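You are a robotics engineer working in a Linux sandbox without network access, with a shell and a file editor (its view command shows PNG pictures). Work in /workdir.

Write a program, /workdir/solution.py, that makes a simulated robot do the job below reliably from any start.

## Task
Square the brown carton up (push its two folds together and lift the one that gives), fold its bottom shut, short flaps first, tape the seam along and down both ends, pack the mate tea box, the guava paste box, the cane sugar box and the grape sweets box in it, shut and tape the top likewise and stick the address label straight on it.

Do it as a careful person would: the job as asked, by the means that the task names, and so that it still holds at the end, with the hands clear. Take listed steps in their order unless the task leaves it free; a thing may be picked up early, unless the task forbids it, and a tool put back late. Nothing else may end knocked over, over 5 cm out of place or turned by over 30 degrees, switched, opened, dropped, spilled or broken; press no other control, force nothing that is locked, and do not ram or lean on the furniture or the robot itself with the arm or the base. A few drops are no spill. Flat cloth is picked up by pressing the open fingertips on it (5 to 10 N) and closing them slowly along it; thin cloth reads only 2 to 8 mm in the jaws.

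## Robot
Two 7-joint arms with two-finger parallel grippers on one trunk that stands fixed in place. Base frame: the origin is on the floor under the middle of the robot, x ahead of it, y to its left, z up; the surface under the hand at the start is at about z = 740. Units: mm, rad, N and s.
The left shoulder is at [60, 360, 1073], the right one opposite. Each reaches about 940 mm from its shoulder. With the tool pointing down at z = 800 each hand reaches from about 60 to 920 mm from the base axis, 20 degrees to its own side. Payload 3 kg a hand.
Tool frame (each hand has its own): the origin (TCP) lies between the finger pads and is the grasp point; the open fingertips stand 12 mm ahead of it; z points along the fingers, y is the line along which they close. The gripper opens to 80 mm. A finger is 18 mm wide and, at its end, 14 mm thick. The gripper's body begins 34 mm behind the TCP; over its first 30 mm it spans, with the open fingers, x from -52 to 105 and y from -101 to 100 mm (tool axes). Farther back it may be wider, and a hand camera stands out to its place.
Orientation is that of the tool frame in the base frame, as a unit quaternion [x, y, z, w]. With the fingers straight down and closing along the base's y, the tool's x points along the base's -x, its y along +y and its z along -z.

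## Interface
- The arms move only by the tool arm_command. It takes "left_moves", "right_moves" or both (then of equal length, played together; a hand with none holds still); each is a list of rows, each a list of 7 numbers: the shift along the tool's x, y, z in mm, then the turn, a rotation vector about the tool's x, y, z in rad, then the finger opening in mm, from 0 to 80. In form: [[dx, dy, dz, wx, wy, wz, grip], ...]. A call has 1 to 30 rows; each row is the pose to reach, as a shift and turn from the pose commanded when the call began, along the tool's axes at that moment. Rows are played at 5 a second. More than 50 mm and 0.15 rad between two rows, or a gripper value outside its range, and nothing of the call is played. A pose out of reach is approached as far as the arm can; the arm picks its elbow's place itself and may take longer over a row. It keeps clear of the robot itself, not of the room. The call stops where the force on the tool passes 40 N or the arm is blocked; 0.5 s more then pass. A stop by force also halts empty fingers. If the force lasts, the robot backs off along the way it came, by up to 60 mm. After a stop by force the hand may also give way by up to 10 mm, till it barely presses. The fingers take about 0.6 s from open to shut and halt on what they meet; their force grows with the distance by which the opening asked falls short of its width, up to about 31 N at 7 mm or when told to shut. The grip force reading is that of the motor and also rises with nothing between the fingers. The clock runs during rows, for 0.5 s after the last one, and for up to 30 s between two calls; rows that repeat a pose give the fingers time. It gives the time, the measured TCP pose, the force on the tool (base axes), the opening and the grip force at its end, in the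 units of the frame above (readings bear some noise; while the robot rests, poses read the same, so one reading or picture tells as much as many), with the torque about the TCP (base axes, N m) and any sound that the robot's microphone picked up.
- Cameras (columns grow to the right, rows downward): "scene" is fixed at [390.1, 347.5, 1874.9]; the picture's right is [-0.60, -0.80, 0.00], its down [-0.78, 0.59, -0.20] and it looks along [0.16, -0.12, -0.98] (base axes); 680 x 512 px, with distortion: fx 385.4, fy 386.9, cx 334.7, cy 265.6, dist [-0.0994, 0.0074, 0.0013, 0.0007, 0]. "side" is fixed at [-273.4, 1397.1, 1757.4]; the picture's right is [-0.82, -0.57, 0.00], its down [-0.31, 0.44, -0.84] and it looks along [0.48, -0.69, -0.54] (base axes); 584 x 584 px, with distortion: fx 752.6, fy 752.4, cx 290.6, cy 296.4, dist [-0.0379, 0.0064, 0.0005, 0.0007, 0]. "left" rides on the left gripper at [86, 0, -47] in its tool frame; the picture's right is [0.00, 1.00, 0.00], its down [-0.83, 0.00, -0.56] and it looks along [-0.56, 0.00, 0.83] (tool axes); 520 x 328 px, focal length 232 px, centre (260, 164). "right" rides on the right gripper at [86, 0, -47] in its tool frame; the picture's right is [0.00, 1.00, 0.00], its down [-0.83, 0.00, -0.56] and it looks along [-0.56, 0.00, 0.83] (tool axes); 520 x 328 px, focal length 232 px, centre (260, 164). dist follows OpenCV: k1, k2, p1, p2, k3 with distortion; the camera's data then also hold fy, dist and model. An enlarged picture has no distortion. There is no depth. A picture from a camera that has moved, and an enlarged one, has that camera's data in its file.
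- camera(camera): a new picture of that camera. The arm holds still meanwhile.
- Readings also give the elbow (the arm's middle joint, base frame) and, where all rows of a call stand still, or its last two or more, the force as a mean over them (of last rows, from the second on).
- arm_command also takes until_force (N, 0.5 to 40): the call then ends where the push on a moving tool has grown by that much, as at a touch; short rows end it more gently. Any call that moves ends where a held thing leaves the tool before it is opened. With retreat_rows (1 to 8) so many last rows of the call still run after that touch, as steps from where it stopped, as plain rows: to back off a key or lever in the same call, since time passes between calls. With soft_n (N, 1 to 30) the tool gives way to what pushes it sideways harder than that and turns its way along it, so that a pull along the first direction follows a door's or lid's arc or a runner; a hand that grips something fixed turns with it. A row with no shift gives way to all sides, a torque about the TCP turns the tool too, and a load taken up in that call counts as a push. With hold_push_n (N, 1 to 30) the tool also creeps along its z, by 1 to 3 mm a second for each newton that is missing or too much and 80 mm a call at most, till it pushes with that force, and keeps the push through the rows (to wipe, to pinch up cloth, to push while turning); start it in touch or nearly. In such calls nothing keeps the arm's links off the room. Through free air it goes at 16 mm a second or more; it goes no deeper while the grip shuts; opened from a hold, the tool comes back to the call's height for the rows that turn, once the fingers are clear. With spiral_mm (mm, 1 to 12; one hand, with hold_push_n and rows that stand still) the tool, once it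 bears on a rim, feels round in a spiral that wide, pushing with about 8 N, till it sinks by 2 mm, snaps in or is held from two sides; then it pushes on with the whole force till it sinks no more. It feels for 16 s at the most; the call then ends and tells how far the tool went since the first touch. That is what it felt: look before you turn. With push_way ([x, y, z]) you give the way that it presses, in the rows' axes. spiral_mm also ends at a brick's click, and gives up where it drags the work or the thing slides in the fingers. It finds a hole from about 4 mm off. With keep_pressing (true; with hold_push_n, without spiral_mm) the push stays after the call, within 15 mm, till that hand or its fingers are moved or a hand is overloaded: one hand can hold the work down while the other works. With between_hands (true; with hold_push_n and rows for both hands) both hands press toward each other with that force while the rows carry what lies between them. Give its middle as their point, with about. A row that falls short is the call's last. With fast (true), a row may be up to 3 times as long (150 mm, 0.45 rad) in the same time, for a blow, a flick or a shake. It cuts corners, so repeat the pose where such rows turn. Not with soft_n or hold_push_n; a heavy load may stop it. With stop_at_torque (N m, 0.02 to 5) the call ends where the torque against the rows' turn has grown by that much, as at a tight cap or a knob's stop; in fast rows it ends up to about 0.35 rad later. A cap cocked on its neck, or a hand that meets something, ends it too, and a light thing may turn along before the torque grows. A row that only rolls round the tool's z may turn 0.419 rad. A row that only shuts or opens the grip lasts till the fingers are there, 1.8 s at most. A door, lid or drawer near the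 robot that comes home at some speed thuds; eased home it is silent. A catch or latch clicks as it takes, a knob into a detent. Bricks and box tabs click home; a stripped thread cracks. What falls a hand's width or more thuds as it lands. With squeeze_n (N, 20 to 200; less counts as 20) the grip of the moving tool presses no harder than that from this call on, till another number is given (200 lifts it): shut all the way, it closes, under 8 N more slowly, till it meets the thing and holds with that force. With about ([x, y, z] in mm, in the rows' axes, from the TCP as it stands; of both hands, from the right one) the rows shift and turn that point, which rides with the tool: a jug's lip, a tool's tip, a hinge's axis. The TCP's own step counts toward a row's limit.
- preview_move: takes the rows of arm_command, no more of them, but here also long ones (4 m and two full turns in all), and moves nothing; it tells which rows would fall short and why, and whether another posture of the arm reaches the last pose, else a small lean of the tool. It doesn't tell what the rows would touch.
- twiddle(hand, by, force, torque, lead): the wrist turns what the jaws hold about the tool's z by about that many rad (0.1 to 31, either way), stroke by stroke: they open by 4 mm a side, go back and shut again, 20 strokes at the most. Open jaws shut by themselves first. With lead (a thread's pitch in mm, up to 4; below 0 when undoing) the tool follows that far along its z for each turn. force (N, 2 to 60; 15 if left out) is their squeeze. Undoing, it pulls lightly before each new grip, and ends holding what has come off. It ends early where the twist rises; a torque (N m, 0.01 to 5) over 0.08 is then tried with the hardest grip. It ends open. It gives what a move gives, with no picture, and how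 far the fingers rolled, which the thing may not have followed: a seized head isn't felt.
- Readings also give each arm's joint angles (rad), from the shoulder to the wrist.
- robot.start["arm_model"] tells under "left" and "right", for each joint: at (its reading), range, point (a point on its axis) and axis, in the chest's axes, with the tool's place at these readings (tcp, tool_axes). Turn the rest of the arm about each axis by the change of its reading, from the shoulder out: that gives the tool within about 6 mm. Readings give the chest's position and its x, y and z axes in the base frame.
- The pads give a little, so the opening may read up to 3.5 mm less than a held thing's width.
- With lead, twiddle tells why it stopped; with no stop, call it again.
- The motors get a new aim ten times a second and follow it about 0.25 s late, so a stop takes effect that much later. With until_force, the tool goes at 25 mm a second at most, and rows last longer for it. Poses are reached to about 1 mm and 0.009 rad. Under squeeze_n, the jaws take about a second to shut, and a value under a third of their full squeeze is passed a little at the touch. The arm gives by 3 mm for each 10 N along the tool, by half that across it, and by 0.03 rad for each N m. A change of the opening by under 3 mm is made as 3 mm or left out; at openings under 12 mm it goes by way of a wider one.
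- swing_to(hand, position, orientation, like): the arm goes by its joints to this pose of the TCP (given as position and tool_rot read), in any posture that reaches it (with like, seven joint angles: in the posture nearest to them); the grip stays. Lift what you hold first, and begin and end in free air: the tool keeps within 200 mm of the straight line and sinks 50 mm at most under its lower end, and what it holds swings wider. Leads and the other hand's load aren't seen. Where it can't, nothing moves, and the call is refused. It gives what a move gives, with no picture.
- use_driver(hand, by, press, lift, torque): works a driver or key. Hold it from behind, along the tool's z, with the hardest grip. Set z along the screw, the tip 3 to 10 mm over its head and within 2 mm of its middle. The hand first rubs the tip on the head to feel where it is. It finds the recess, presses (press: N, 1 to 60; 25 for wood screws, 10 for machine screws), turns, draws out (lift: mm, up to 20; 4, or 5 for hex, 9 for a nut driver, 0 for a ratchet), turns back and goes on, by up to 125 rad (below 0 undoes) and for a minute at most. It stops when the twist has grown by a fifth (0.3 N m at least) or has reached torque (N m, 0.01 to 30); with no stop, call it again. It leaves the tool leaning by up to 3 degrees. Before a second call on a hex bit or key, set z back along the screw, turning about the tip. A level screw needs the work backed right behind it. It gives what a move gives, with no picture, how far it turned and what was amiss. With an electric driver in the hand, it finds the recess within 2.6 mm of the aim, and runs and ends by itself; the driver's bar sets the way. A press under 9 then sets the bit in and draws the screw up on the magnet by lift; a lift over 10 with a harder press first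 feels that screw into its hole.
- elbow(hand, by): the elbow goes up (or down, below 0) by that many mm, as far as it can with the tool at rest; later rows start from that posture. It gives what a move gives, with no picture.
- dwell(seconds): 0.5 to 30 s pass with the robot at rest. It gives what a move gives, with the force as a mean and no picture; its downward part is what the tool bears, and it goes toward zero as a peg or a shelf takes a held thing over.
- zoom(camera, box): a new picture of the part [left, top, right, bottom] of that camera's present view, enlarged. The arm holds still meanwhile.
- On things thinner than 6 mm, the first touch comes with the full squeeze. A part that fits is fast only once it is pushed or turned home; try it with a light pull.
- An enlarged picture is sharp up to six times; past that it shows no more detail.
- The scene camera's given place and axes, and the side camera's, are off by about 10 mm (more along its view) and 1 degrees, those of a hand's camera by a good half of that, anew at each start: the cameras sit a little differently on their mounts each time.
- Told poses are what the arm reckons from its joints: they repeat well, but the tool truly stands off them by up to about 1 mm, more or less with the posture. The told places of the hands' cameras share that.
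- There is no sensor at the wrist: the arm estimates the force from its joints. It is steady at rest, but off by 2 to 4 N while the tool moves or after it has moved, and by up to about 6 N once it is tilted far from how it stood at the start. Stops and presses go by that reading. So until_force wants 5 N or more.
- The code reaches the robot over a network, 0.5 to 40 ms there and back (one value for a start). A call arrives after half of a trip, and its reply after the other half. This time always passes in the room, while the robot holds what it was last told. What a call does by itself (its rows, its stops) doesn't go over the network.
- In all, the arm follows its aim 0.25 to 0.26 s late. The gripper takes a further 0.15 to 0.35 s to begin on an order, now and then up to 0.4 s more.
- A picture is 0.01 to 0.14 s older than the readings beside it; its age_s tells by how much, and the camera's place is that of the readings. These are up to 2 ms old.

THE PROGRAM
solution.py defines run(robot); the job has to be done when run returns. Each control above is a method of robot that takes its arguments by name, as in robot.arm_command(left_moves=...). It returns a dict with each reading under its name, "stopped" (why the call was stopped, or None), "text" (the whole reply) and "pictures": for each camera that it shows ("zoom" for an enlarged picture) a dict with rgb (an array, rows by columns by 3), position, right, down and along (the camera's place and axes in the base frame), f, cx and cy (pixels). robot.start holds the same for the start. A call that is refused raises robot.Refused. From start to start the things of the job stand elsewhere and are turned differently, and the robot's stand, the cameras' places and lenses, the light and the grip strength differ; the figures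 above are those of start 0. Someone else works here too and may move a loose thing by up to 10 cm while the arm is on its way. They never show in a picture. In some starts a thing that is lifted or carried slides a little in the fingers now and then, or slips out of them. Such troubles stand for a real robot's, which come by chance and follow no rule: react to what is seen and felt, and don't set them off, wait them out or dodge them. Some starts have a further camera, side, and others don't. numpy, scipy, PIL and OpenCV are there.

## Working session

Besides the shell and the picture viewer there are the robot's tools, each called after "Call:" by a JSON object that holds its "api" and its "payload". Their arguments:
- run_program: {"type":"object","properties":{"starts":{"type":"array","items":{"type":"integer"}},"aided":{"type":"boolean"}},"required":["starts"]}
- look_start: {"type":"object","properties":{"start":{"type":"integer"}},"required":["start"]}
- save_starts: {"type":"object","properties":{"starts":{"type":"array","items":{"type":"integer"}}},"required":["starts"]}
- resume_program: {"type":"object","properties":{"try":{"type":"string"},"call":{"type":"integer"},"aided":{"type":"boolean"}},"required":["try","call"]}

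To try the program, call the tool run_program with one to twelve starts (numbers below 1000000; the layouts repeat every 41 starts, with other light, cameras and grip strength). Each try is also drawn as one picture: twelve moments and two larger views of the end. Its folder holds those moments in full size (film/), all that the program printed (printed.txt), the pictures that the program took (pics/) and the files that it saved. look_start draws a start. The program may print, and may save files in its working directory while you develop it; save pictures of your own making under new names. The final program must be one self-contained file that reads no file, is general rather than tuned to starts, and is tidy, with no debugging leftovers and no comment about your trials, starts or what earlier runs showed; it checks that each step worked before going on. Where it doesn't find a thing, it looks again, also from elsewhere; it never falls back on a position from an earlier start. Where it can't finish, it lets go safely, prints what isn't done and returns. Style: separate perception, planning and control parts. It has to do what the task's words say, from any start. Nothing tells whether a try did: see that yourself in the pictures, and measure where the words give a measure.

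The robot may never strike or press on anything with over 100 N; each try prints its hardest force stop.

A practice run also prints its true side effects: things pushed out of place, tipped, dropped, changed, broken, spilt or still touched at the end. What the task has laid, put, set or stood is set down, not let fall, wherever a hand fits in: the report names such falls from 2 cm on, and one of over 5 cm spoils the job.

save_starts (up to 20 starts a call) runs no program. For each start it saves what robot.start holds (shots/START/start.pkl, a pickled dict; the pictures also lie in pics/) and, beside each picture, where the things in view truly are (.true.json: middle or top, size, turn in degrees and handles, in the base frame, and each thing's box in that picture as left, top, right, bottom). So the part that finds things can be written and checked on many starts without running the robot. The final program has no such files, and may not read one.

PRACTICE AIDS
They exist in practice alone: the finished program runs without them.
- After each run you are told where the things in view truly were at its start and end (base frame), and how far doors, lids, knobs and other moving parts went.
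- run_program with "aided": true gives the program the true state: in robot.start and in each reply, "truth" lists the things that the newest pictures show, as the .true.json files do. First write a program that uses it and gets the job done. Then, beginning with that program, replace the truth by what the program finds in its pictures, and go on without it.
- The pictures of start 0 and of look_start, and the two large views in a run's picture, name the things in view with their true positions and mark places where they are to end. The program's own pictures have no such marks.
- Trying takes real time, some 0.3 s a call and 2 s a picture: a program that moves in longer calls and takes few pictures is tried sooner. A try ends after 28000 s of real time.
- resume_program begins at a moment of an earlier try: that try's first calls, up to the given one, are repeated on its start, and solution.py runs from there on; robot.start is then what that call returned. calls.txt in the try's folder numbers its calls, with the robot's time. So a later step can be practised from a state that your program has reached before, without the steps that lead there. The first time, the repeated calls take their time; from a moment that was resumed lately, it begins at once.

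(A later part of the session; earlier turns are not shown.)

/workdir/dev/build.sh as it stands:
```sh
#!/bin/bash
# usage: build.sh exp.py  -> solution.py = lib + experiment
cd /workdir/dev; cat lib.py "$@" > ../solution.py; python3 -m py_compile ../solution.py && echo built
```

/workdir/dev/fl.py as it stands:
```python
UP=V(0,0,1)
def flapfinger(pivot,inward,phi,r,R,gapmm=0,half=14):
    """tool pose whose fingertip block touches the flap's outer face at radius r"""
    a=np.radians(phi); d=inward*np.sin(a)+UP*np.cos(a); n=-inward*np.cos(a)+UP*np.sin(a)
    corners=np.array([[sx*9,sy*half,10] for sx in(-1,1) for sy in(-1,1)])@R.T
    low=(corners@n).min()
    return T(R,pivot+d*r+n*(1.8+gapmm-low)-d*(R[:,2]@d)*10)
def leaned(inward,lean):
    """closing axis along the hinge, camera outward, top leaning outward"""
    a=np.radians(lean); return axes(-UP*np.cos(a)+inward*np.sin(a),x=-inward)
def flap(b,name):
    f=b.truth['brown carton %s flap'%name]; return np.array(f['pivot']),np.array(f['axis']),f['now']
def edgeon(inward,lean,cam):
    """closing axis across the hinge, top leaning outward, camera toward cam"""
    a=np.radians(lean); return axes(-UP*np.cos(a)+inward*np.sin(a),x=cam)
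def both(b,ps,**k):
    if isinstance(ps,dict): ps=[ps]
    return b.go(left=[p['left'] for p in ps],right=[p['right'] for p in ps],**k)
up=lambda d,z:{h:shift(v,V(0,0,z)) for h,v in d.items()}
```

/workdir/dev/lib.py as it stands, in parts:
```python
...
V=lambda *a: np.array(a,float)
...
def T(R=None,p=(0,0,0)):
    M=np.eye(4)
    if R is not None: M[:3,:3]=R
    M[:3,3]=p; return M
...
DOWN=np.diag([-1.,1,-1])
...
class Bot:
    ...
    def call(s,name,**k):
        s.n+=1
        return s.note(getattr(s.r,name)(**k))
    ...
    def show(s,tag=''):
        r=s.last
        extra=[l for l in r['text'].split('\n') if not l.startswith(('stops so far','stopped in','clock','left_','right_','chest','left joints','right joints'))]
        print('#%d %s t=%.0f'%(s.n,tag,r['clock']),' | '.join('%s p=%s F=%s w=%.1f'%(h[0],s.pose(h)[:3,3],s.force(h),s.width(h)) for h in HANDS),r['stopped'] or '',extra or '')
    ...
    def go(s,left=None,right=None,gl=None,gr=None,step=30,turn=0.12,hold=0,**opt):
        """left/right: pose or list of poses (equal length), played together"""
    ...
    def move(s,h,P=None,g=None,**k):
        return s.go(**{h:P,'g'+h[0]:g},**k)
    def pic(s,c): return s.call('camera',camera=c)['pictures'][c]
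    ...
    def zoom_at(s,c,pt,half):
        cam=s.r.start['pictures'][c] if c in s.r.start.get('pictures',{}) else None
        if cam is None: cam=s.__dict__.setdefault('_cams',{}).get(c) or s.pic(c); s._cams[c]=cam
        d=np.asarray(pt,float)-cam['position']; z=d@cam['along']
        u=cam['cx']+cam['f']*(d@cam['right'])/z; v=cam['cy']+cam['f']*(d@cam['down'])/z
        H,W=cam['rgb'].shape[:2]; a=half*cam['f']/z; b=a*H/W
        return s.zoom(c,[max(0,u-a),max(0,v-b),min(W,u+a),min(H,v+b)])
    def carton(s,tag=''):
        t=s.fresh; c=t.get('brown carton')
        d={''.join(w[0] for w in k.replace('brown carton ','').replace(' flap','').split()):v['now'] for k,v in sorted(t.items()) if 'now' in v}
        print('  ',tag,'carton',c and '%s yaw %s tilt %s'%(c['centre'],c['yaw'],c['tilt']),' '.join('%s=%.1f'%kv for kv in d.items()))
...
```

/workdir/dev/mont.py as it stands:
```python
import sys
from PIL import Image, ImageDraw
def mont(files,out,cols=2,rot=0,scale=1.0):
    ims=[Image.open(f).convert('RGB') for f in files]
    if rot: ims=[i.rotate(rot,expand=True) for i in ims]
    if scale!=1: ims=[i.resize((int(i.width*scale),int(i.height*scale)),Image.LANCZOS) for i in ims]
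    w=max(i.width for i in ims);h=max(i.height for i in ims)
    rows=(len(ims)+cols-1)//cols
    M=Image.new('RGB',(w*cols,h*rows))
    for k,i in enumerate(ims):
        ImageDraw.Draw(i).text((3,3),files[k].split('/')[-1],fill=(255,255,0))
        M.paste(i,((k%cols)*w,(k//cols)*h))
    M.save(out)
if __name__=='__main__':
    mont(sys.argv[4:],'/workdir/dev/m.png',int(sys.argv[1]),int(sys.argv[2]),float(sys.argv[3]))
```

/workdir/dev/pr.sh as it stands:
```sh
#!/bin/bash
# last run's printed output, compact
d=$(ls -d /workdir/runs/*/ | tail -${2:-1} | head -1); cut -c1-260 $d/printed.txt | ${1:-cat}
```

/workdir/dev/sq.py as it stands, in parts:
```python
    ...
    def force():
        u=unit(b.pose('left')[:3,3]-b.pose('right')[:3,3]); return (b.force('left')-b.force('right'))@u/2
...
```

Call:
{"api": "resume_program", "payload": {"try": "runs/021_start0", "call": 49, "aided": true}}

```text
start 0: the program ran to its end; ended at 140 s after 38 calls; force stops 0; side effects: none; picture: runs/022_start0/film.png
truly, at the start (base frame, mm): brown carton middle [575.0, 155.0, 742.0], turned -90.0 degrees; mate tea box middle [506.0, 385.0, 759.0], turned -136.0 degrees; brown carton inside top [520.0, 155.0, 818.0], turned -90.0 degrees; guava paste box middle [439.0, 528.0, 757.0], turned 87.0 degrees; cane sugar box middle [619.0, 355.0, 755.0], turned -63.0 degrees; grape sweets box middle [719.0, 391.0, 756.0], turned 103.0 degrees; address label middle [565.0, -370.0, 815.0], turned -90.0 degrees; brown carton back top flap middle [674.0, 5.0, 751.0], turned to 0.0 degrees (shut 90.0, open 0.0); brown carton back wall middle [575.0, 5.0, 751.0], turned to 178.0 degrees (shut 90.0, open 0.0); red tape gun middle [614.0, -218.0, 769.0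], turned 5.0 degrees; brown carton back bottom flap middle [476.0, 5.0, 751.0], turned to 0.0 degrees (shut 90.0, open 0.0); brown carton front top flap middle [674.0, 155.0, 742.0], turned to 0.0 degrees (shut 90.0, open 0.0); brown carton left top flap middle [670.0, 190.0, 748.0], turned to 0.0 degrees (shut 90.0, open 0.0); brown carton left bottom flap middle [480.0, 190.0, 748.0], turned to 0.0 degrees (shut 90.0, open 0.0); table football ball middle [557.0, 554.0, 763.0], turned -176.0 degrees; brown carton left wall middle [575.0, 190.0, 748.0], turned to 2.0 degrees (shut 90.0, open 0.0)
truly, at the end (base frame, mm): brown carton middle [517.0, 53.0, 876.0], turned -89.0 degrees; mate tea box middle [505.0, 386.0, 759.0], turned -136.0 degrees; brown carton inside top [594.0, 55.0, 931.0], turned -89.0 degrees; guava paste box middle [439.0, 528.0, 757.0], turned 87.0 degrees; cane sugar box middle [619.0, 355.0, 755.0], turned -63.0 degrees; grape sweets box middle [719.0, 391.0, 756.0], turned 103.0 degrees; address label middle [565.0, -370.0, 815.0], turned -90.0 degrees; brown carton right bottom flap middle [596.0, -25.0, 951.0], turned to 62.8 degrees (shut 90.0, open 0.0); brown carton left bottom flap middle [592.0, 131.0, 951.0], turned to 62.5 degrees (shut 90.0, open 0.0); brown carton back bottom flap middle [671.0, 53.0, 975.0], turned to -0.2 degrees (shut 90.0, open 0.0); brown carton front bottom flap middle [518.0, 53.0, 975.0], turned to 0.4 degrees (shut 90.0, open 0.0); brown carton right wall middle [597.0, -59.0, 876.0], turned to 88.7 degrees (shut 90.0, open 0.0); brown carton left wall middle [592.0, 165.0, 876.0], turned to 88.7 degrees (shut 90.0, open 0.0); brown carton back wall middle [671.0, 53.0, 876.0], turned to 91.3 degrees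 (shut 90.0, open 0.0); brown carton right top flap middle [596.0, -59.0, 782.0], turned to -0.0 degrees (shut 90.0, open 0.0); brown carton left top flap middle [592.0, 165.0, 782.0], turned to 0.0 degrees (shut 90.0, open 0.0)
truly, parts that move: brown carton back top flap turns from 90 (shut) to 0 (open) degrees: 0 at the start, 0 to 0.1 on the way, 0.1 at the end; brown carton back wall turns from 90 (shut) to 0 (open) degrees: 178 at the start, 88.1 to 178 on the way, 91.3 at the end; brown carton back bottom flap turns from 90 (shut) to 0 (open) degrees: 0 at the start, -3.1 to 0 on the way, -0.2 at the end; brown carton front top flap turns from 90 (shut) to 0 (open) degrees: 0 at the start, 0 to 0 on the way, 0 at the end; brown carton left top flap turns from 90 (shut) to 0 (open) degrees: 0 at the start, 0 to 0 on the way, 0 at the end; brown carton left bottom flap turns from 90 (shut) to 0 (open) degrees: 0 at the start, 0 to 113.8 on the way, 62.5 at the end; brown carton left wall turns from 90 (shut) to 0 (open) degrees: 2 at the start, 2 to 91.9 on the way, 88.7 at the end; brown carton right bottom flap turns from 90 (shut) to 0 (open) degrees: -0 at the start, -0 to 113.6 on the way, 62.8 at the end
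0  
    carton [518.0, 52.0, 877.0] yaw -90.0 tilt 90 bb=-0.2 bw=88.1 fb=0.1 lb=25.3 lt=0.0 lw=91.9 rb=23.7 rt=-0.0 rw=91.9
#9 back 6 t=91 l p=[579.7 179.4 995.2] F=[ 0.2 -0.9 -2.2] w=0.0 | r p=[609.  -72.8 994.6] F=[ 1.8  2.4 -0.7] w=0.0  
    carton [518.0, 54.0, 876.0] yaw -90.0 tilt 90 bb=-0.2 bw=90.1 fb=0.1 lb=9.5 lt=0.0 lw=89.9 rb=8.6 rt=-0.0 rw=89.9
#12 50 t=95 l p=[580.  138.3 976.8] F=[-0.3  3.4  2.2] w=0.0 | r p=[609.5 -31.6 976.8] F=[ 1.1 -5.4  2.4] w=0.0  
    carton [518.0, 51.0, 876.0] yaw -90.0 tilt 90 bb=-0.2 bw=89.0 fb=0.1 lb=47.6 lt=0.0 lw=91.0 rb=49.4 rt=-0.0 rw=91.0
#13 back 17 t=98 l p=[579.  166.3 993.7] F=[ 1.4 -0.7 -3.3] w=0.0 | r p=[609.  -59.7 993. ] F=[ 2.7 -0.6 -1.7] w=0.0  
    carton [517.0, 53.0, 876.0] yaw -90.0 tilt 90 bb=-0.2 bw=90.3 fb=0.1 lb=21.5 lt=0.0 lw=89.7 rb=22.6 rt=-0.0 rw=89.7
#18 90 t=103 l p=[578.6 130.1 953.8] F=[ 0.  -5.7  1.1] w=0.0 | r p=[608.4 -22.9 955. ] F=[0.3 3.5 4.6] w=0.0  
    carton [517.0, 52.0, 876.0] yaw -90.0 tilt 90 bb=-0.2 bw=90.1 fb=0.4 lb=87.2 lt=0.0 lw=89.9 rb=86.7 rt=-0.0 rw=89.9
#21 back 35 t=106 l p=[579.4 147.1 985. ] F=[ 0.3 -1.5 -4.2] w=0.0 | r p=[608.9 -41.  985.5] F=[ 2.2  0.7 -2.2] w=0.0  
    carton [517.0, 52.0, 876.0] yaw -90.0 tilt 90 bb=-0.2 bw=90.2 fb=0.4 lb=43.8 lt=0.0 lw=89.8 rb=43.5 rt=-0.0 rw=89.8
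#26 110 t=111 l p=[578.8 130.8 942.6] F=[ 0.2 -3.7  1.5] w=0.0 | r p=[608.3 -23.9 942.8] F=[0.7 4.7 4.4] w=0.0  
    carton [516.0, 53.0, 876.0] yaw -90.0 tilt 90 bb=-0.2 bw=90.4 fb=0.4 lb=104.5 lt=0.0 lw=89.6 rb=105.7 rt=-0.0 rw=89.6
#27 back 44 t=114 l p=[579.2 141.  980.1] F=[ 0.4 -0.5 -5.2] w=0.0 | r p=[609.4 -35.1 980.3] F=[ 1.4  0.7 -0.6] w=0.0  
    carton [517.0, 53.0, 876.0] yaw -89.0 tilt 90 bb=-0.2 bw=90.8 fb=0.4 lb=53.4 lt=0.0 lw=89.2 rb=54.1 rt=-0.0 rw=89.2
#33 130 t=121 l p=[579.2 133.4 937.5] F=[ -0.6 -10.1  17.1] w=0.0 | r p=[608.8 -26.5 938.7] F=[ 3.3  8.2 18.1] w=0.0  
    carton [517.0, 53.0, 876.0] yaw -89.0 tilt 90 bb=-0.2 bw=91.0 fb=0.4 lb=113.8 lt=0.0 lw=88.9 rb=113.6 rt=-0.0 rw=89.0
#35 back 53 t=123 l p=[579.  137.1 975.6] F=[ 0.5 -0.9 -4.9] w=0.0 | r p=[609.1 -30.5 976. ] F=[ 0.9  1.1 -2.2] w=0.0  
    carton [517.0, 53.0, 876.0] yaw -89.0 tilt 90 bb=-0.2 bw=91.3 fb=0.4 lb=62.5 lt=0.0 lw=88.7 rb=62.8 rt=-0.0 rw=88.7
    carton [517.0, 53.0, 876.0] yaw -89.0 tilt 90 bb=-0.2 bw=91.3 fb=0.4 lb=62.5 lt=0.0 lw=88.7 rb=62.8 rt=-0.0 rw=88.7
    carton [517.0, 53.0, 876.0] yaw -89.0 tilt 90 bb=-0.2 bw=91.3 fb=0.4 lb=62.5 lt=0.0 lw=88.7 rb=62.8 rt=-0.0 rw=88.7
```

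```bash
cd /workdir; dev/pr.sh | cut -c1-180 | head -8; python3 dev/mont.py 3 0 0.8 $(ls $(ls -d runs/*/ | tail -1)pics/*zoom.png | tail -3)
```

```text
    carton [520.0, 67.0, 876.0] yaw -90.0 tilt 90 bb=-0.2 bw=100.8 fb=0.1 lb=0.0 lt=0.0 lw=79.2 rb=-0.0 rw=79.2
#5 10 t=85 l p=[579.6 172.7 994.3] F=[-0.4  3.3 -3.6] w=0.0 | r p=[609.5 -66.8 994. ] F=[ 1.3 -4.1 -1.8] w=0.0  
    carton [519.0, 53.0, 877.0] yaw -90.0 tilt 90 bb=-0.2 bw=89.5 fb=0.1 lb=10.4 lt=0.0 lw=90.5 rb=10.3 rt=-0.0 rw=90.5
#6 back 0 t=87 l p=[579.3 186.7 994.3] F=[ 0.3 -0.5 -3.2] w=0.0 | r p=[609.4 -79.9 994.1] F=[ 0.  1. -1.] w=0.0  
    carton [518.0, 54.0, 876.0] yaw -90.0 tilt 90 bb=-0.2 bw=89.8 fb=0.1 lb=1.4 lt=0.0 lw=90.2 rb=1.4 rt=-0.0 rw=90.2
#8 25 t=89 l p=[579.7 157.6 989.5] F=[ 0.3  4.5 -3.7] w=0.0 | r p=[609.5 -50.9 989.7] F=[ 1.  -4.9 -1.7] w=0.0  
    carton [518.0, 52.0, 877.0] yaw -90.0 tilt 90 bb=-0.2 bw=88.1 fb=0.1 lb=25.3 lt=0.0 lw=91.9 rb=23.7 rt=-0.0 rw=91.9
#9 back 6 t=91 l p=[579.7 179.4 995.2] F=[ 0.2 -0.9 -2.2] w=0.0 | r p=[609.  -72.8 994.6] F=[ 1.8  2.4 -0.7] w=0.0  
```

View /workdir/dev/m.png

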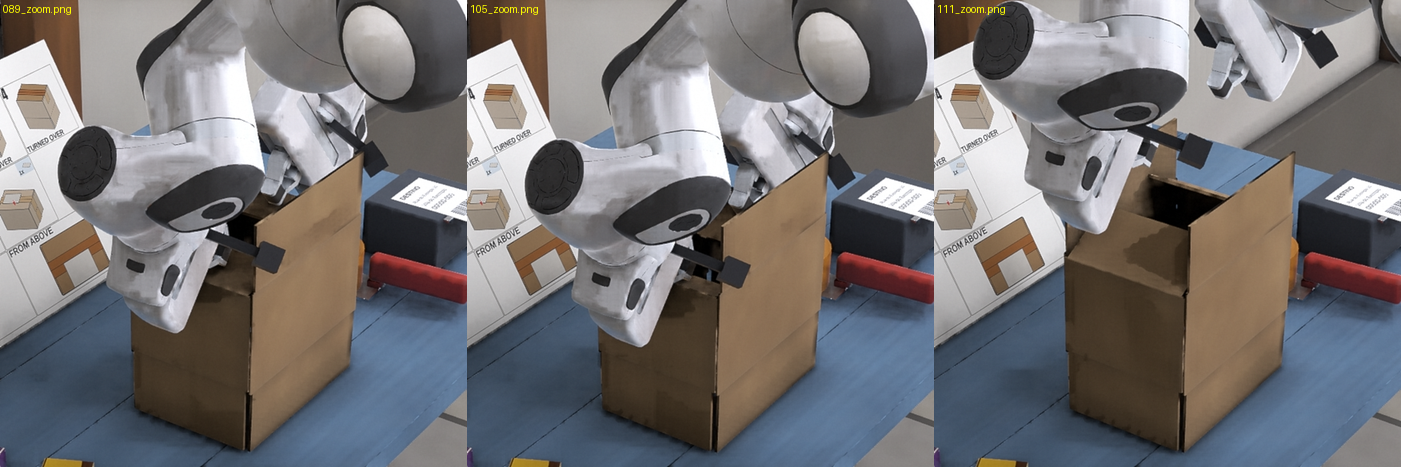

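```bash
cd /workdir
cat > dev/e1.py <<'E'
def run(robot):
    b=Bot(robot); b.pic('side'); b.carton()
    R0=Rz(-90)@DOWN; RR0=Rz(90)@DOWN
    b.go(left=T(R0,(600,380,1080)),right=T(DOWN,(620,-100,1100)),gr=30)
    b.move('right',T(RR0,(671,53,1060))); b.move('right',T(RR0,(671,53,992)),step=15,hold=1); b.move('right',g=0,hold=2)
    b.move('right',T(RR0,(671,53,1005))); b.move('right',T(DOWN,(600,-20,1005))); b.move('right',T(DOWN,(600,-20,992)),step=5,hold=1); b.move('right',g=25,hold=2); b.carton()
    b.move('right',T(DOWN,(600,-20,1060))); b.move('right',T(RR0,(600,-80,1080)),g=0); b.pic('side'); b.carton()
    pl=flap(b,'front bottom')[0]; pr=flap(b,'back bottom')[0]; print(pl,pr)
    il=V(0,-1,0); ir=V(0,1,0)
    def P(phi,gap=0):
        r=np.interp(phi,[0,60,90,140],[55,50,40,32]); lean=35
        return dict(left=flapfinger(pl,il,phi,r,leaned(il,lean),gap,half=34),right=flapfinger(pr,ir,phi,r,leaned(ir,lean),gap,half=34))
    both(b,up(P(0,30),100),gl=40,gr=40); both(b,P(0,30)); both(b,P(0,6),step=8)
    for phi in (5,10,15,20,30,40,50,60,70,80,85,90,93):
        both(b,P(phi),step=8,hold=1); print(phi,b.force('left'),b.force('right'),b.last['stopped']); b.carton()
        if phi in(30,93): b.zoom_at('side',(600,60,930),250)
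    both(b,[P(p,0 if p>35 else 3) for p in np.linspace(90,35,5)],step=8,hold=2); b.carton()
    both(b,up(P(35,25),80)); b.carton()
    b.zoom_at('side',(600,60,930),250)
E
dev/build.sh fl.py e1.py; tail -1 runs/022_start0/calls.txt
```

```text
built
87 140.2 s zoom
```

Call:
{"api": "resume_program", "payload": {"try": "runs/022_start0", "call": 87, "aided": true}}

```text
start 0: the program ran to its end; ended at 185 s after 34 calls; force stops 10, the hardest at 54 N; side effects: none; picture: runs/023_start0/film.png
truly, at the start (base frame, mm): brown carton middle [575.0, 155.0, 742.0], turned -90.0 degrees; mate tea box middle [506.0, 385.0, 759.0], turned -136.0 degrees; brown carton inside top [520.0, 155.0, 818.0], turned -90.0 degrees; guava paste box middle [439.0, 528.0, 757.0], turned 87.0 degrees; cane sugar box middle [619.0, 355.0, 755.0], turned -63.0 degrees; grape sweets box middle [719.0, 391.0, 756.0], turned 103.0 degrees; address label middle [565.0, -370.0, 815.0], turned -90.0 degrees; brown carton back top flap middle [674.0, 5.0, 751.0], turned to 0.0 degrees (shut 90.0, open 0.0); brown carton back wall middle [575.0, 5.0, 751.0], turned to 178.0 degrees (shut 90.0, open 0.0); red tape gun middle [614.0, -218.0, 769.0], turned 5.0 degrees; brown carton back bottom flap middle [476.0, 5.0, 751.0], turned to 0.0 degrees (shut 90.0, open 0.0); brown carton front top flap middle [674.0, 155.0, 742.0], turned to 0.0 degrees (shut 90.0, open 0.0); brown carton left top flap middle [670.0, 190.0, 748.0], turned to 0.0 degrees (shut 90.0, open 0.0); brown carton left bottom flap middle [480.0, 190.0, 748.0], turned to 0.0 degrees (shut 90.0, open 0.0); table football ball middle [557.0, 554.0, 763.0], turned -176.0 degrees; brown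 carton left wall middle [575.0, 190.0, 748.0], turned to 2.0 degrees (shut 90.0, open 0.0)
truly, at the end (base frame, mm): brown carton middle [593.0, 135.0, 876.0], turned 180.0 degrees; mate tea box middle [505.0, 386.0, 759.0], turned -136.0 degrees; brown carton inside top [593.0, 58.0, 931.0], turned 180.0 degrees; guava paste box middle [439.0, 528.0, 757.0], turned 87.0 degrees; cane sugar box middle [619.0, 355.0, 755.0], turned -63.0 degrees; grape sweets box middle [719.0, 391.0, 756.0], turned 103.0 degrees; address label middle [565.0, -370.0, 815.0], turned -90.0 degrees; brown carton back bottom flap middle [591.0, -18.0, 975.0], turned to 1.0 degrees (shut 90.0, open 0.0); brown carton front bottom flap middle [593.0, 134.0, 975.0], turned to 1.1 degrees (shut 90.0, open 0.0); brown carton left bottom flap middle [670.0, 58.0, 951.0], turned to 62.5 degrees (shut 90.0, open 0.0); brown carton right bottom flap middle [514.0, 58.0, 951.0], turned to 62.7 degrees (shut 90.0, open 0.0); brown carton back wall middle [591.0, -19.0, 876.0], turned to 90.6 degrees (shut 90.0, open 0.0); brown carton left wall middle [704.0, 58.0, 876.0], turned to 89.4 degrees (shut 90.0, open 0.0); brown carton right wall middle [480.0, 58.0, 876.0], turned to 89.4 degrees (shut 90.0, open 0.0); brown carton back top flap middle [591.0, -18.0, 778.0], turned to 1.3 degrees (shut 90.0, open 0.0); brown carton front top flap middle [593.0, 134.0, 778.0], turned to 1.0 degrees (shut 90.0, open 0.0)
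truly, parts that move: brown carton back top flap turns from 90 (shut) to 0 (open) degrees: 0 at the start, 0 to 1.5 on the way, 1.3 at the end; brown carton back wall turns from 90 (shut) to 0 (open) degrees: 178 at the start, 88.1 to 178 on the way, 90.6 at the end; brown carton back bottom flap turns from 90 (shut) to 0 (open) degrees: 0 at the start, -2.7 to 5.9 on the way, 1 at the end; brown carton front top flap turns from 90 (shut) to 0 (open) degrees: 0 at the start, 0 to 1.3 on the way, 1 at the end; brown carton left top flap turns from 90 (shut) to 0 (open) degrees: 0 at the start, 0 to 0 on the way, 0 at the end; brown carton left bottom flap turns from 90 (shut) to 0 (open) degrees: 0 at the start, 0 to 113.8 on the way, 62.5 at the end; brown carton left wall turns from 90 (shut) to 0 (open) degrees: 2 at the start, 2 to 91.9 on the way, 89.4 at the end; brown carton right bottom flap turns from 90 (shut) to 0 (open) degrees: -0 at the start, -0 to 113.6 on the way, 62.7 at the end
fb=5.7 ft=0.9 lb=62.5 lw=89.9 rb=62.8 rw=89.9
50 [ 0.1  4.6 -2.5] [ 1.  -5.2  0. ] stopped in row 4 (left hand): the force on the tool passed its limit at 50 N (the readings are from after the stop); the commanded pose is now the measured one
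    carton [599.0, 134.0, 876.0] yaw 180.0 tilt 90 bb=5.7 bt=1.3 bw=90.1 fb=5.7 ft=1.1 lb=62.5 lw=89.9 rb=62.8 rw=89.9
60 [ 1.   5.  -2.5] [ 0.3 -4.4 -2.2] stopped in row 4 (left hand): the force on the tool passed its limit at 53 N (the readings are from after the stop); the commanded pose is now the measured one
    carton [600.0, 134.0, 877.0] yaw 180.0 tilt 90 bb=5.7 bt=1.3 bw=90.1 fb=5.7 ft=1.2 lb=62.5 lw=89.9 rb=62.7 rw=89.9
70 [ 0.8  5.  -2.7] [ 0.8 -4.7 -0.8] stopped in row 4 (right hand): the force on the tool passed its limit at 53 N (the readings are from after the stop); the commanded pose is now the measured one
    carton [600.0, 134.0, 876.0] yaw 180.0 tilt 90 bb=5.7 bt=1.4 bw=90.1 fb=5.7 ft=1.3 lb=62.5 lw=89.9 rb=62.7 rw=89.9
80 [ 0.8  4.2 -2.8] [ 3.1 -5.4 -0.5] stopped in row 4 (right hand): the force on the tool passed its limit at 54 N (the readings are from after the stop); the commanded pose is now the measured one
    carton [600.0, 134.0, 876.0] yaw 180.0 tilt 90 bb=5.7 bt=1.5 bw=90.1 fb=5.6 ft=1.2 lb=62.5 lw=89.9 rb=62.7 rw=89.9
85 [-0.2  5.1 -2. ] [ 2.9 -5.2  1.1] stopped in row 4 (right hand): the force on the tool passed its limit at 50 N (the readings are from after the stop); the commanded pose is now the measured one
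    carton [600.0, 134.0, 876.0] yaw 180.0 tilt 90 bb=5.7 bt=1.4 bw=90.1 fb=5.6 ft=1.3 lb=62.5 lw=89.9 rb=62.7 rw=89.9
90 [-0.7  7.4 -1.8] [ 1.5 -6.6 -1.2] stopped in row 4 (right hand): the force on the tool passed its limit at 51 N (the readings are from after the stop); the commanded pose is now the measured one
    carton [596.0, 134.0, 876.0] yaw 180.0 tilt 90 bb=5.7 bt=1.4 bw=90.1 fb=5.6 ft=1.2 lb=62.6 lw=89.9 rb=62.7 rw=89.9
93 [ 0.3  8.  -2. ] [ 1.2 -7.2 -2.4] stopped in row 4 (left hand): the force on the tool passed its limit at 54 N (the readings are from after the stop); the commanded pose is now the measured one
    carton [594.0, 134.0, 877.0] yaw 180.0 tilt 90 bb=5.6 bt=1.3 bw=90.1 fb=5.6 ft=1.1 lb=62.6 lw=89.9 rb=62.8 rw=89.9
    carton [593.0, 134.0, 876.0] yaw 180.0 tilt 90 bb=5.6 bt=1.4 bw=90.1 fb=5.7 ft=1.0 lb=62.6 lw=89.9 rb=62.7 rw=89.9
    carton [593.0, 135.0, 876.0] yaw 180.0 tilt 90 bb=1.0 bt=1.3 bw=90.6 fb=1.1 ft=1.0 lb=62.5 lw=89.4 rb=62.7 rw=89.4
```

```bash
cd /workdir; dev/pr.sh | cut -c1-180 | head -14; python3 dev/mont.py 3 0 0.8 $(ls $(ls -d runs/*/ | tail -1)pics/*zoom.png | tail -3)
```

```text
    carton [517.0, 53.0, 876.0] yaw -89.0 tilt 90 bb=-0.2 bw=91.3 fb=0.4 lb=62.5 lt=0.0 lw=88.7 rb=62.8 rt=-0.0 rw=88.7
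    carton [607.0, 133.0, 876.0] yaw 180.0 tilt 90 bb=-0.2 bt=1.1 bw=92.7 fb=0.4 lb=62.4 lw=87.3 rb=62.6 rt=-0.0 rw=87.3
    carton [607.0, 133.0, 876.0] yaw 180.0 tilt 90 bb=-0.2 bt=1.1 bw=92.7 fb=0.4 lb=62.4 lw=87.3 rb=62.6 rw=87.3
[607. 133. 937.] [600. -20. 937.]
5 [-1.   2.3 -1.6] [ 1.3 -4.8 -0.6] None
    carton [601.0, 133.0, 877.0] yaw -180.0 tilt 90 bb=5.7 bt=1.1 bw=90.1 fb=5.7 ft=1.0 lb=62.6 lw=89.9 rb=62.6 rw=89.9
10 [-0.8 10.2 -0.7] [  2.  -12.6  -0.4] None
    carton [601.0, 133.0, 876.0] yaw 180.0 tilt 90 bb=5.8 bt=1.2 bw=90.1 fb=5.8 ft=1.0 lb=62.6 lw=89.9 rb=62.6 rw=89.9
15 [-1.  21.7  0.7] [  1.2 -22.1   0.9] None
    carton [601.0, 133.0, 876.0] yaw -180.0 tilt 90 bb=5.8 bt=1.2 bw=90.1 fb=5.9 ft=1.0 lb=62.7 lw=89.9 rb=62.7 rw=89.9
20 [-0.5 31.5  1.7] [  0.  -32.6   1.7] None
    carton [601.0, 133.0, 876.0] yaw -180.0 tilt 90 bb=5.9 bt=1.2 bw=90.1 fb=6.0 ft=1.0 lb=62.7 lw=89.9 rb=62.8 rw=89.9
30 [ 0.3  3.6 -1.4] [ 2.1 -4.5 -0.8] stopped in row 2 (right hand): the force on the tool passed its limit at 49 N (the readings are from after the stop); the commanded pose is now
    carton [601.0, 133.0, 876.0] yaw 180.0 tilt 90 bb=5.7 bt=1.3 bw=90.1 fb=5.6 ft=1.0 lb=62.5 lw=89.9 rb=62.7 rw=89.9
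```

View /workdir/dev/m.png

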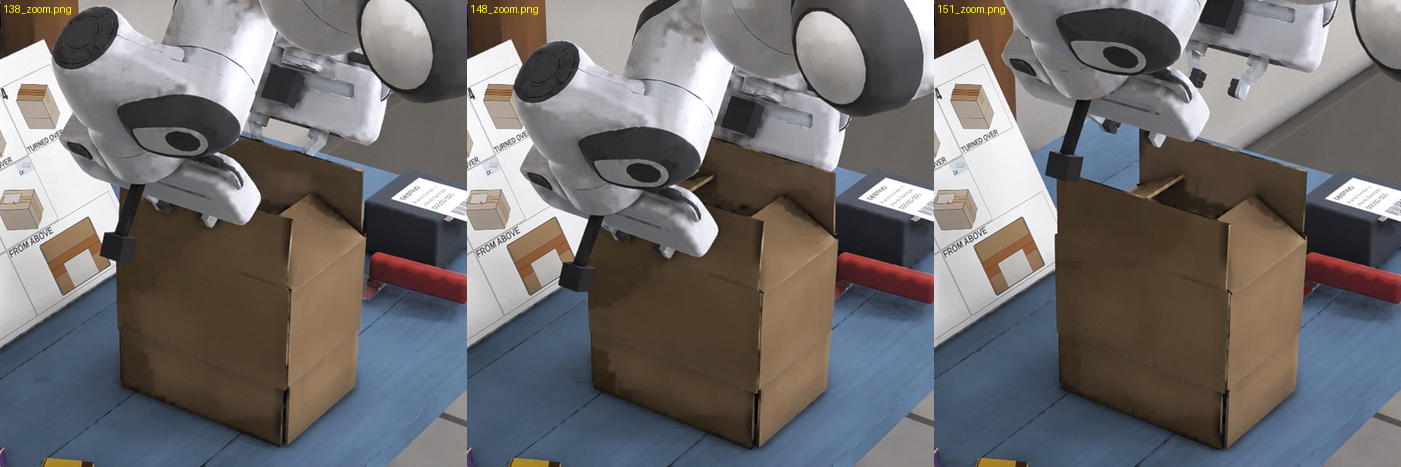

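```bash
cd /workdir
cat > dev/e1.py <<'E'
def run(robot):
    b=Bot(robot); b.pic('side'); b.carton()
    pl=V(593,165,933); pr=V(595,-59,933)
    il=V(0,-1,0); ir=V(0,1,0); cam=V(-1,0,0)
    def P(phi,gap=0):
        r=np.interp(phi,[0,60,90,120,150],[55,50,40,32,30]); lean=np.interp(phi,[60,110,150],[40,22,10]); yaw=np.interp(phi,[60,100],[10,22])
        return dict(left=flapfinger(pl,il,phi,r,Rz(-yaw)@edgeon(il,lean,cam),gap),right=flapfinger(pr,ir,phi,r,Rz(yaw)@edgeon(ir,lean,cam),gap))
    both(b,P(60,20)); both(b,P(60,2),step=8)
    now=60
    for top in (120,135,150):
        for phi in np.arange(now+15,top,15).tolist()+[top]:
            both(b,P(phi),step=6,hold=1)
        b.show(top); b.carton()
        if top in(135,150): b.zoom_at('side',(600,60,930),250)
        now=top-65
        both(b,[P(p,0 if p>now else 3) for p in np.linspace(top,now,5)],step=8,hold=2); b.show('back %d'%now); b.carton()
    both(b,up(P(now,25),80)); b.carton()
    b.call('dwell',seconds=15); b.carton()
    b.zoom_at('side',(600,60,930),250)
E
dev/build.sh fl.py e1.py
```

```text
built
```

Call:
{"api": "resume_program", "payload": {"try": "runs/022_start0", "call": 87, "aided": true}}

```text
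start 0: the program ran to its end; ended at 185 s after 28 calls; force stops 0; side effects: none; picture: runs/024_start0/film.png
truly, at the start (base frame, mm): brown carton middle [575.0, 155.0, 742.0], turned -90.0 degrees; mate tea box middle [506.0, 385.0, 759.0], turned -136.0 degrees; brown carton inside top [520.0, 155.0, 818.0], turned -90.0 degrees; guava paste box middle [439.0, 528.0, 757.0], turned 87.0 degrees; cane sugar box middle [619.0, 355.0, 755.0], turned -63.0 degrees; grape sweets box middle [719.0, 391.0, 756.0], turned 103.0 degrees; address label middle [565.0, -370.0, 815.0], turned -90.0 degrees; brown carton back top flap middle [674.0, 5.0, 751.0], turned to 0.0 degrees (shut 90.0, open 0.0); brown carton back wall middle [575.0, 5.0, 751.0], turned to 178.0 degrees (shut 90.0, open 0.0); red tape gun middle [614.0, -218.0, 769.0], turned 5.0 degrees; brown carton back bottom flap middle [476.0, 5.0, 751.0], turned to 0.0 degrees (shut 90.0, open 0.0); brown carton front top flap middle [674.0, 155.0, 742.0], turned to 0.0 degrees (shut 90.0, open 0.0); brown carton left top flap middle [670.0, 190.0, 748.0], turned to 0.0 degrees (shut 90.0, open 0.0); brown carton left bottom flap middle [480.0, 190.0, 748.0], turned to 0.0 degrees (shut 90.0, open 0.0); table football ball middle [557.0, 554.0, 763.0], turned -176.0 degrees; brown carton left wall middle [575.0, 190.0, 748.0], turned to 2.0 degrees (shut 90.0, open 0.0)
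truly, at the end (base frame, mm): brown carton middle [519.0, 55.0, 876.0], turned -89.0 degrees; mate tea box middle [505.0, 386.0, 759.0], turned -136.0 degrees; brown carton inside top [596.0, 57.0, 931.0], turned -89.0 degrees; guava paste box middle [439.0, 528.0, 757.0], turned 87.0 degrees; cane sugar box middle [619.0, 355.0, 755.0], turned -63.0 degrees; grape sweets box middle [719.0, 391.0, 756.0], turned 103.0 degrees; address label middle [565.0, -370.0, 815.0], turned -90.0 degrees; brown carton left bottom flap middle [593.0, 127.0, 936.0], turned to 86.3 degrees (shut 90.0, open 0.0); brown carton right bottom flap middle [599.0, -20.0, 934.0], turned to 88.9 degrees (shut 90.0, open 0.0); brown carton front bottom flap middle [519.0, 55.0, 975.0], turned to 0.3 degrees (shut 90.0, open 0.0); brown carton back bottom flap middle [673.0, 52.0, 975.0], turned to -0.2 degrees (shut 90.0, open 0.0); brown carton right wall middle [598.0, -58.0, 876.0], turned to 87.4 degrees (shut 90.0, open 0.0); brown carton left wall middle [594.0, 165.0, 876.0], turned to 87.4 degrees (shut 90.0, open 0.0); brown carton back wall middle [673.0, 52.0, 876.0], turned to 92.6 degrees (shut 90.0, open 0.0); brown carton right top flap middle [598.0, -58.0, 782.0], turned to -0.0 degrees (shut 90.0, open 0.0); brown carton left top flap middle [594.0, 165.0, 782.0], turned to 0.0 degrees (shut 90.0, open 0.0)
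truly, parts that move: brown carton back top flap turns from 90 (shut) to 0 (open) degrees: 0 at the start, 0 to 0 on the way, 0 at the end; brown carton back wall turns from 90 (shut) to 0 (open) degrees: 178 at the start, 91.3 to 178 on the way, 92.6 at the end; brown carton back bottom flap turns from 90 (shut) to 0 (open) degrees: 0 at the start, -0.2 to 0 on the way, -0.2 at the end; brown carton front top flap turns from 90 (shut) to 0 (open) degrees: 0 at the start, 0 to 0 on the way, 0 at the end; brown carton left top flap turns from 90 (shut) to 0 (open) degrees: 0 at the start, 0 to 0 on the way, 0 at the end; brown carton left bottom flap turns from 90 (shut) to 0 (open) degrees: 0 at the start, 0 to 148.6 on the way, 86.3 at the end; brown carton left wall turns from 90 (shut) to 0 (open) degrees: 2 at the start, 2 to 88.7 on the way, 87.4 at the end; brown carton right bottom flap turns from 90 (shut) to 0 (open) degrees: 62.8 at the start, 62.8 to 155.5 on the way, 88.9 at the end
    carton [517.0, 53.0, 876.0] yaw -89.0 tilt 90 bb=-0.2 bw=91.3 fb=0.4 lb=62.5 lt=0.0 lw=88.7 rb=62.8 rt=-0.0 rw=88.7
#7 120 t=147 l p=[592.7 131.9 939.6] F=[-1.6 -3.1  2.3] w=0.0 | r p=[594.7 -25.4 939.8] F=[1.2 3.5 3.7] w=0.0  
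    carton [519.0, 53.0, 876.0] yaw -89.0 tilt 90 bb=-0.2 bw=91.5 fb=0.4 lb=112.9 lt=0.0 lw=88.5 rb=114.5 rt=-0.0 rw=88.5
#8 back 55 t=150 l p=[593.2 134.5 975.2] F=[ 0.7  0.5 -2.9] w=0.0 | r p=[595.5 -28.  974.7] F=[ 3.4 -0.2 -2.7] w=0.0  
    carton [518.0, 54.0, 876.0] yaw -89.0 tilt 90 bb=-0.2 bw=91.8 fb=0.4 lb=63.8 lt=0.0 lw=88.2 rb=64.5 rt=-0.0 rw=88.2
#14 135 t=156 l p=[593.5 135.8 932.6] F=[0.4 2.5 0.7] w=0.0 | r p=[595.9 -29.6 932.6] F=[ 0.2 -2.2  2.4] w=0.0  
    carton [520.0, 55.0, 876.0] yaw -89.0 tilt 90 bb=-0.2 bw=92.3 fb=0.4 lb=129.9 lt=0.0 lw=87.7 rb=136.0 rt=-0.0 rw=87.7
#17 back 70 t=159 l p=[592.7 130.6 965.8] F=[ 0.2 -1.4 -2.7] w=0.0 | r p=[595.2 -24.5 965.9] F=[ 1.1 -0.1 -1.1] w=0.0  
    carton [518.0, 55.0, 876.0] yaw -89.0 tilt 90 bb=-0.2 bw=92.6 fb=0.4 lb=71.1 lt=0.0 lw=87.4 rb=73.6 rt=-0.0 rw=87.4
#23 150 t=165 l p=[593.6 139.8 926.8] F=[-0.1  7.9  2.8] w=0.0 | r p=[596.6 -34.9 927.3] F=[ 0.3 -8.2  4.3] w=0.0  
    carton [522.0, 55.0, 876.0] yaw -88.0 tilt 90 bb=-0.2 bw=93.1 fb=0.3 lb=148.6 lt=0.0 lw=86.9 rb=155.5 rt=-0.0 rw=86.9
#25 back 85 t=168 l p=[593.4 129.8 956.4] F=[-1.  -0.2 -1.2] w=0.0 | r p=[595.2 -23.1 956.2] F=[ 1.5  0.  -2.1] w=0.0  
    carton [519.0, 55.0, 876.0] yaw -89.0 tilt 90 bb=-0.2 bw=92.6 fb=0.3 lb=86.3 lt=0.0 lw=87.4 rb=88.9 rt=-0.0 rw=87.4
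    carton [519.0, 55.0, 876.0] yaw -89.0 tilt 90 bb=-0.2 bw=92.6 fb=0.3 lb=86.3 lt=0.0 lw=87.4 rb=88.9 rt=-0.0 rw=87.4
    carton [519.0, 55.0, 876.0] yaw -89.0 tilt 90 bb=-0.2 bw=92.6 fb=0.3 lb=86.3 lt=0.0 lw=87.4 rb=88.9 rt=-0.0 rw=87.4
```

```bash
cd /workdir; python3 dev/mont.py 3 0 0.8 $(ls $(ls -d runs/*/ | tail -1)pics/*zoom.png | tail -3)
```

```text
(no output)
```

View /workdir/dev/m.png

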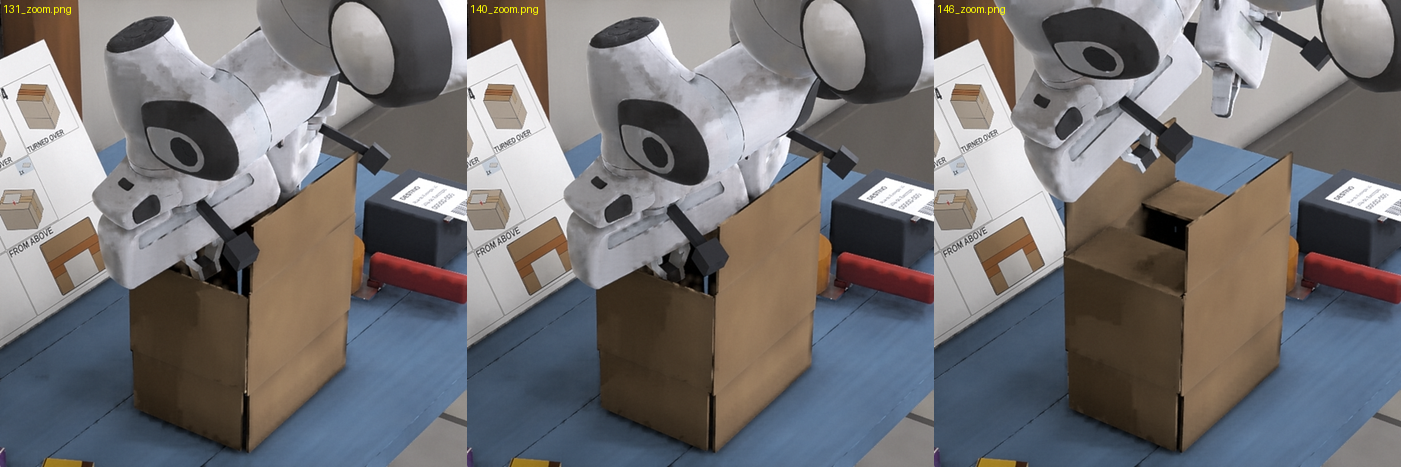

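```bash
cd /workdir
cat > dev/e1.py <<'E'
def run(robot):
    b=Bot(robot); b.pic('side'); b.carton()
    R0=Rz(-90)@DOWN; RR0=Rz(90)@DOWN
    b.go(left=T(R0,(600,380,1080)),right=T(DOWN,(620,-100,1100)),gr=30)
    b.move('right',T(RR0,(673,53,1060))); b.move('right',T(RR0,(673,53,992)),step=15,hold=1); b.move('right',g=0,hold=2)
    b.move('right',T(RR0,(673,53,1005))); b.move('right',T(DOWN,(600,-20,1005))); b.move('right',T(DOWN,(600,-20,992)),step=5,hold=1); b.move('right',g=25,hold=2); b.carton()
    b.move('right',T(DOWN,(600,-20,1060))); b.move('right',T(RR0,(600,-80,1080)),g=0); b.pic('side'); b.carton()
    pl=flap(b,'front bottom')[0]; pr=flap(b,'back bottom')[0]; print(pl,pr)
    il=V(0,-1,0); ir=V(0,1,0)
    def P(phi,gap=0):
        r=np.interp(phi,[0,60,90,140],[55,50,40,32]); lean=35
        return dict(left=flapfinger(pl,il,phi,r,leaned(il,lean),gap,half=34),right=flapfinger(pr,ir,phi,r,leaned(ir,lean),gap,half=34))
    both(b,up(P(0,30),100),gl=40,gr=40); both(b,P(0,30)); both(b,P(0,6),step=8)
    for phi in (10,20,30,40,50,60,70,80,90,95,100,105):
        both(b,P(phi),step=8,hold=1); print(phi,b.force('left'),b.force('right'),b.last['stopped']); b.carton()
        if phi in(95,): b.zoom_at('side',(600,60,930),250)
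        if b.last['stopped'] or np.linalg.norm(b.force('left'))>18: break
    both(b,[P(p,0 if p>35 else 3) for p in np.linspace(phi,35,5)],step=8,hold=2); b.carton()
    both(b,up(P(35,25),80)); b.carton()
    b.zoom_at('side',(600,60,930),250)
E
dev/build.sh fl.py e1.py; tail -1 runs/024_start0/calls.txt
```

```text
built
115 184.6 s zoom
```

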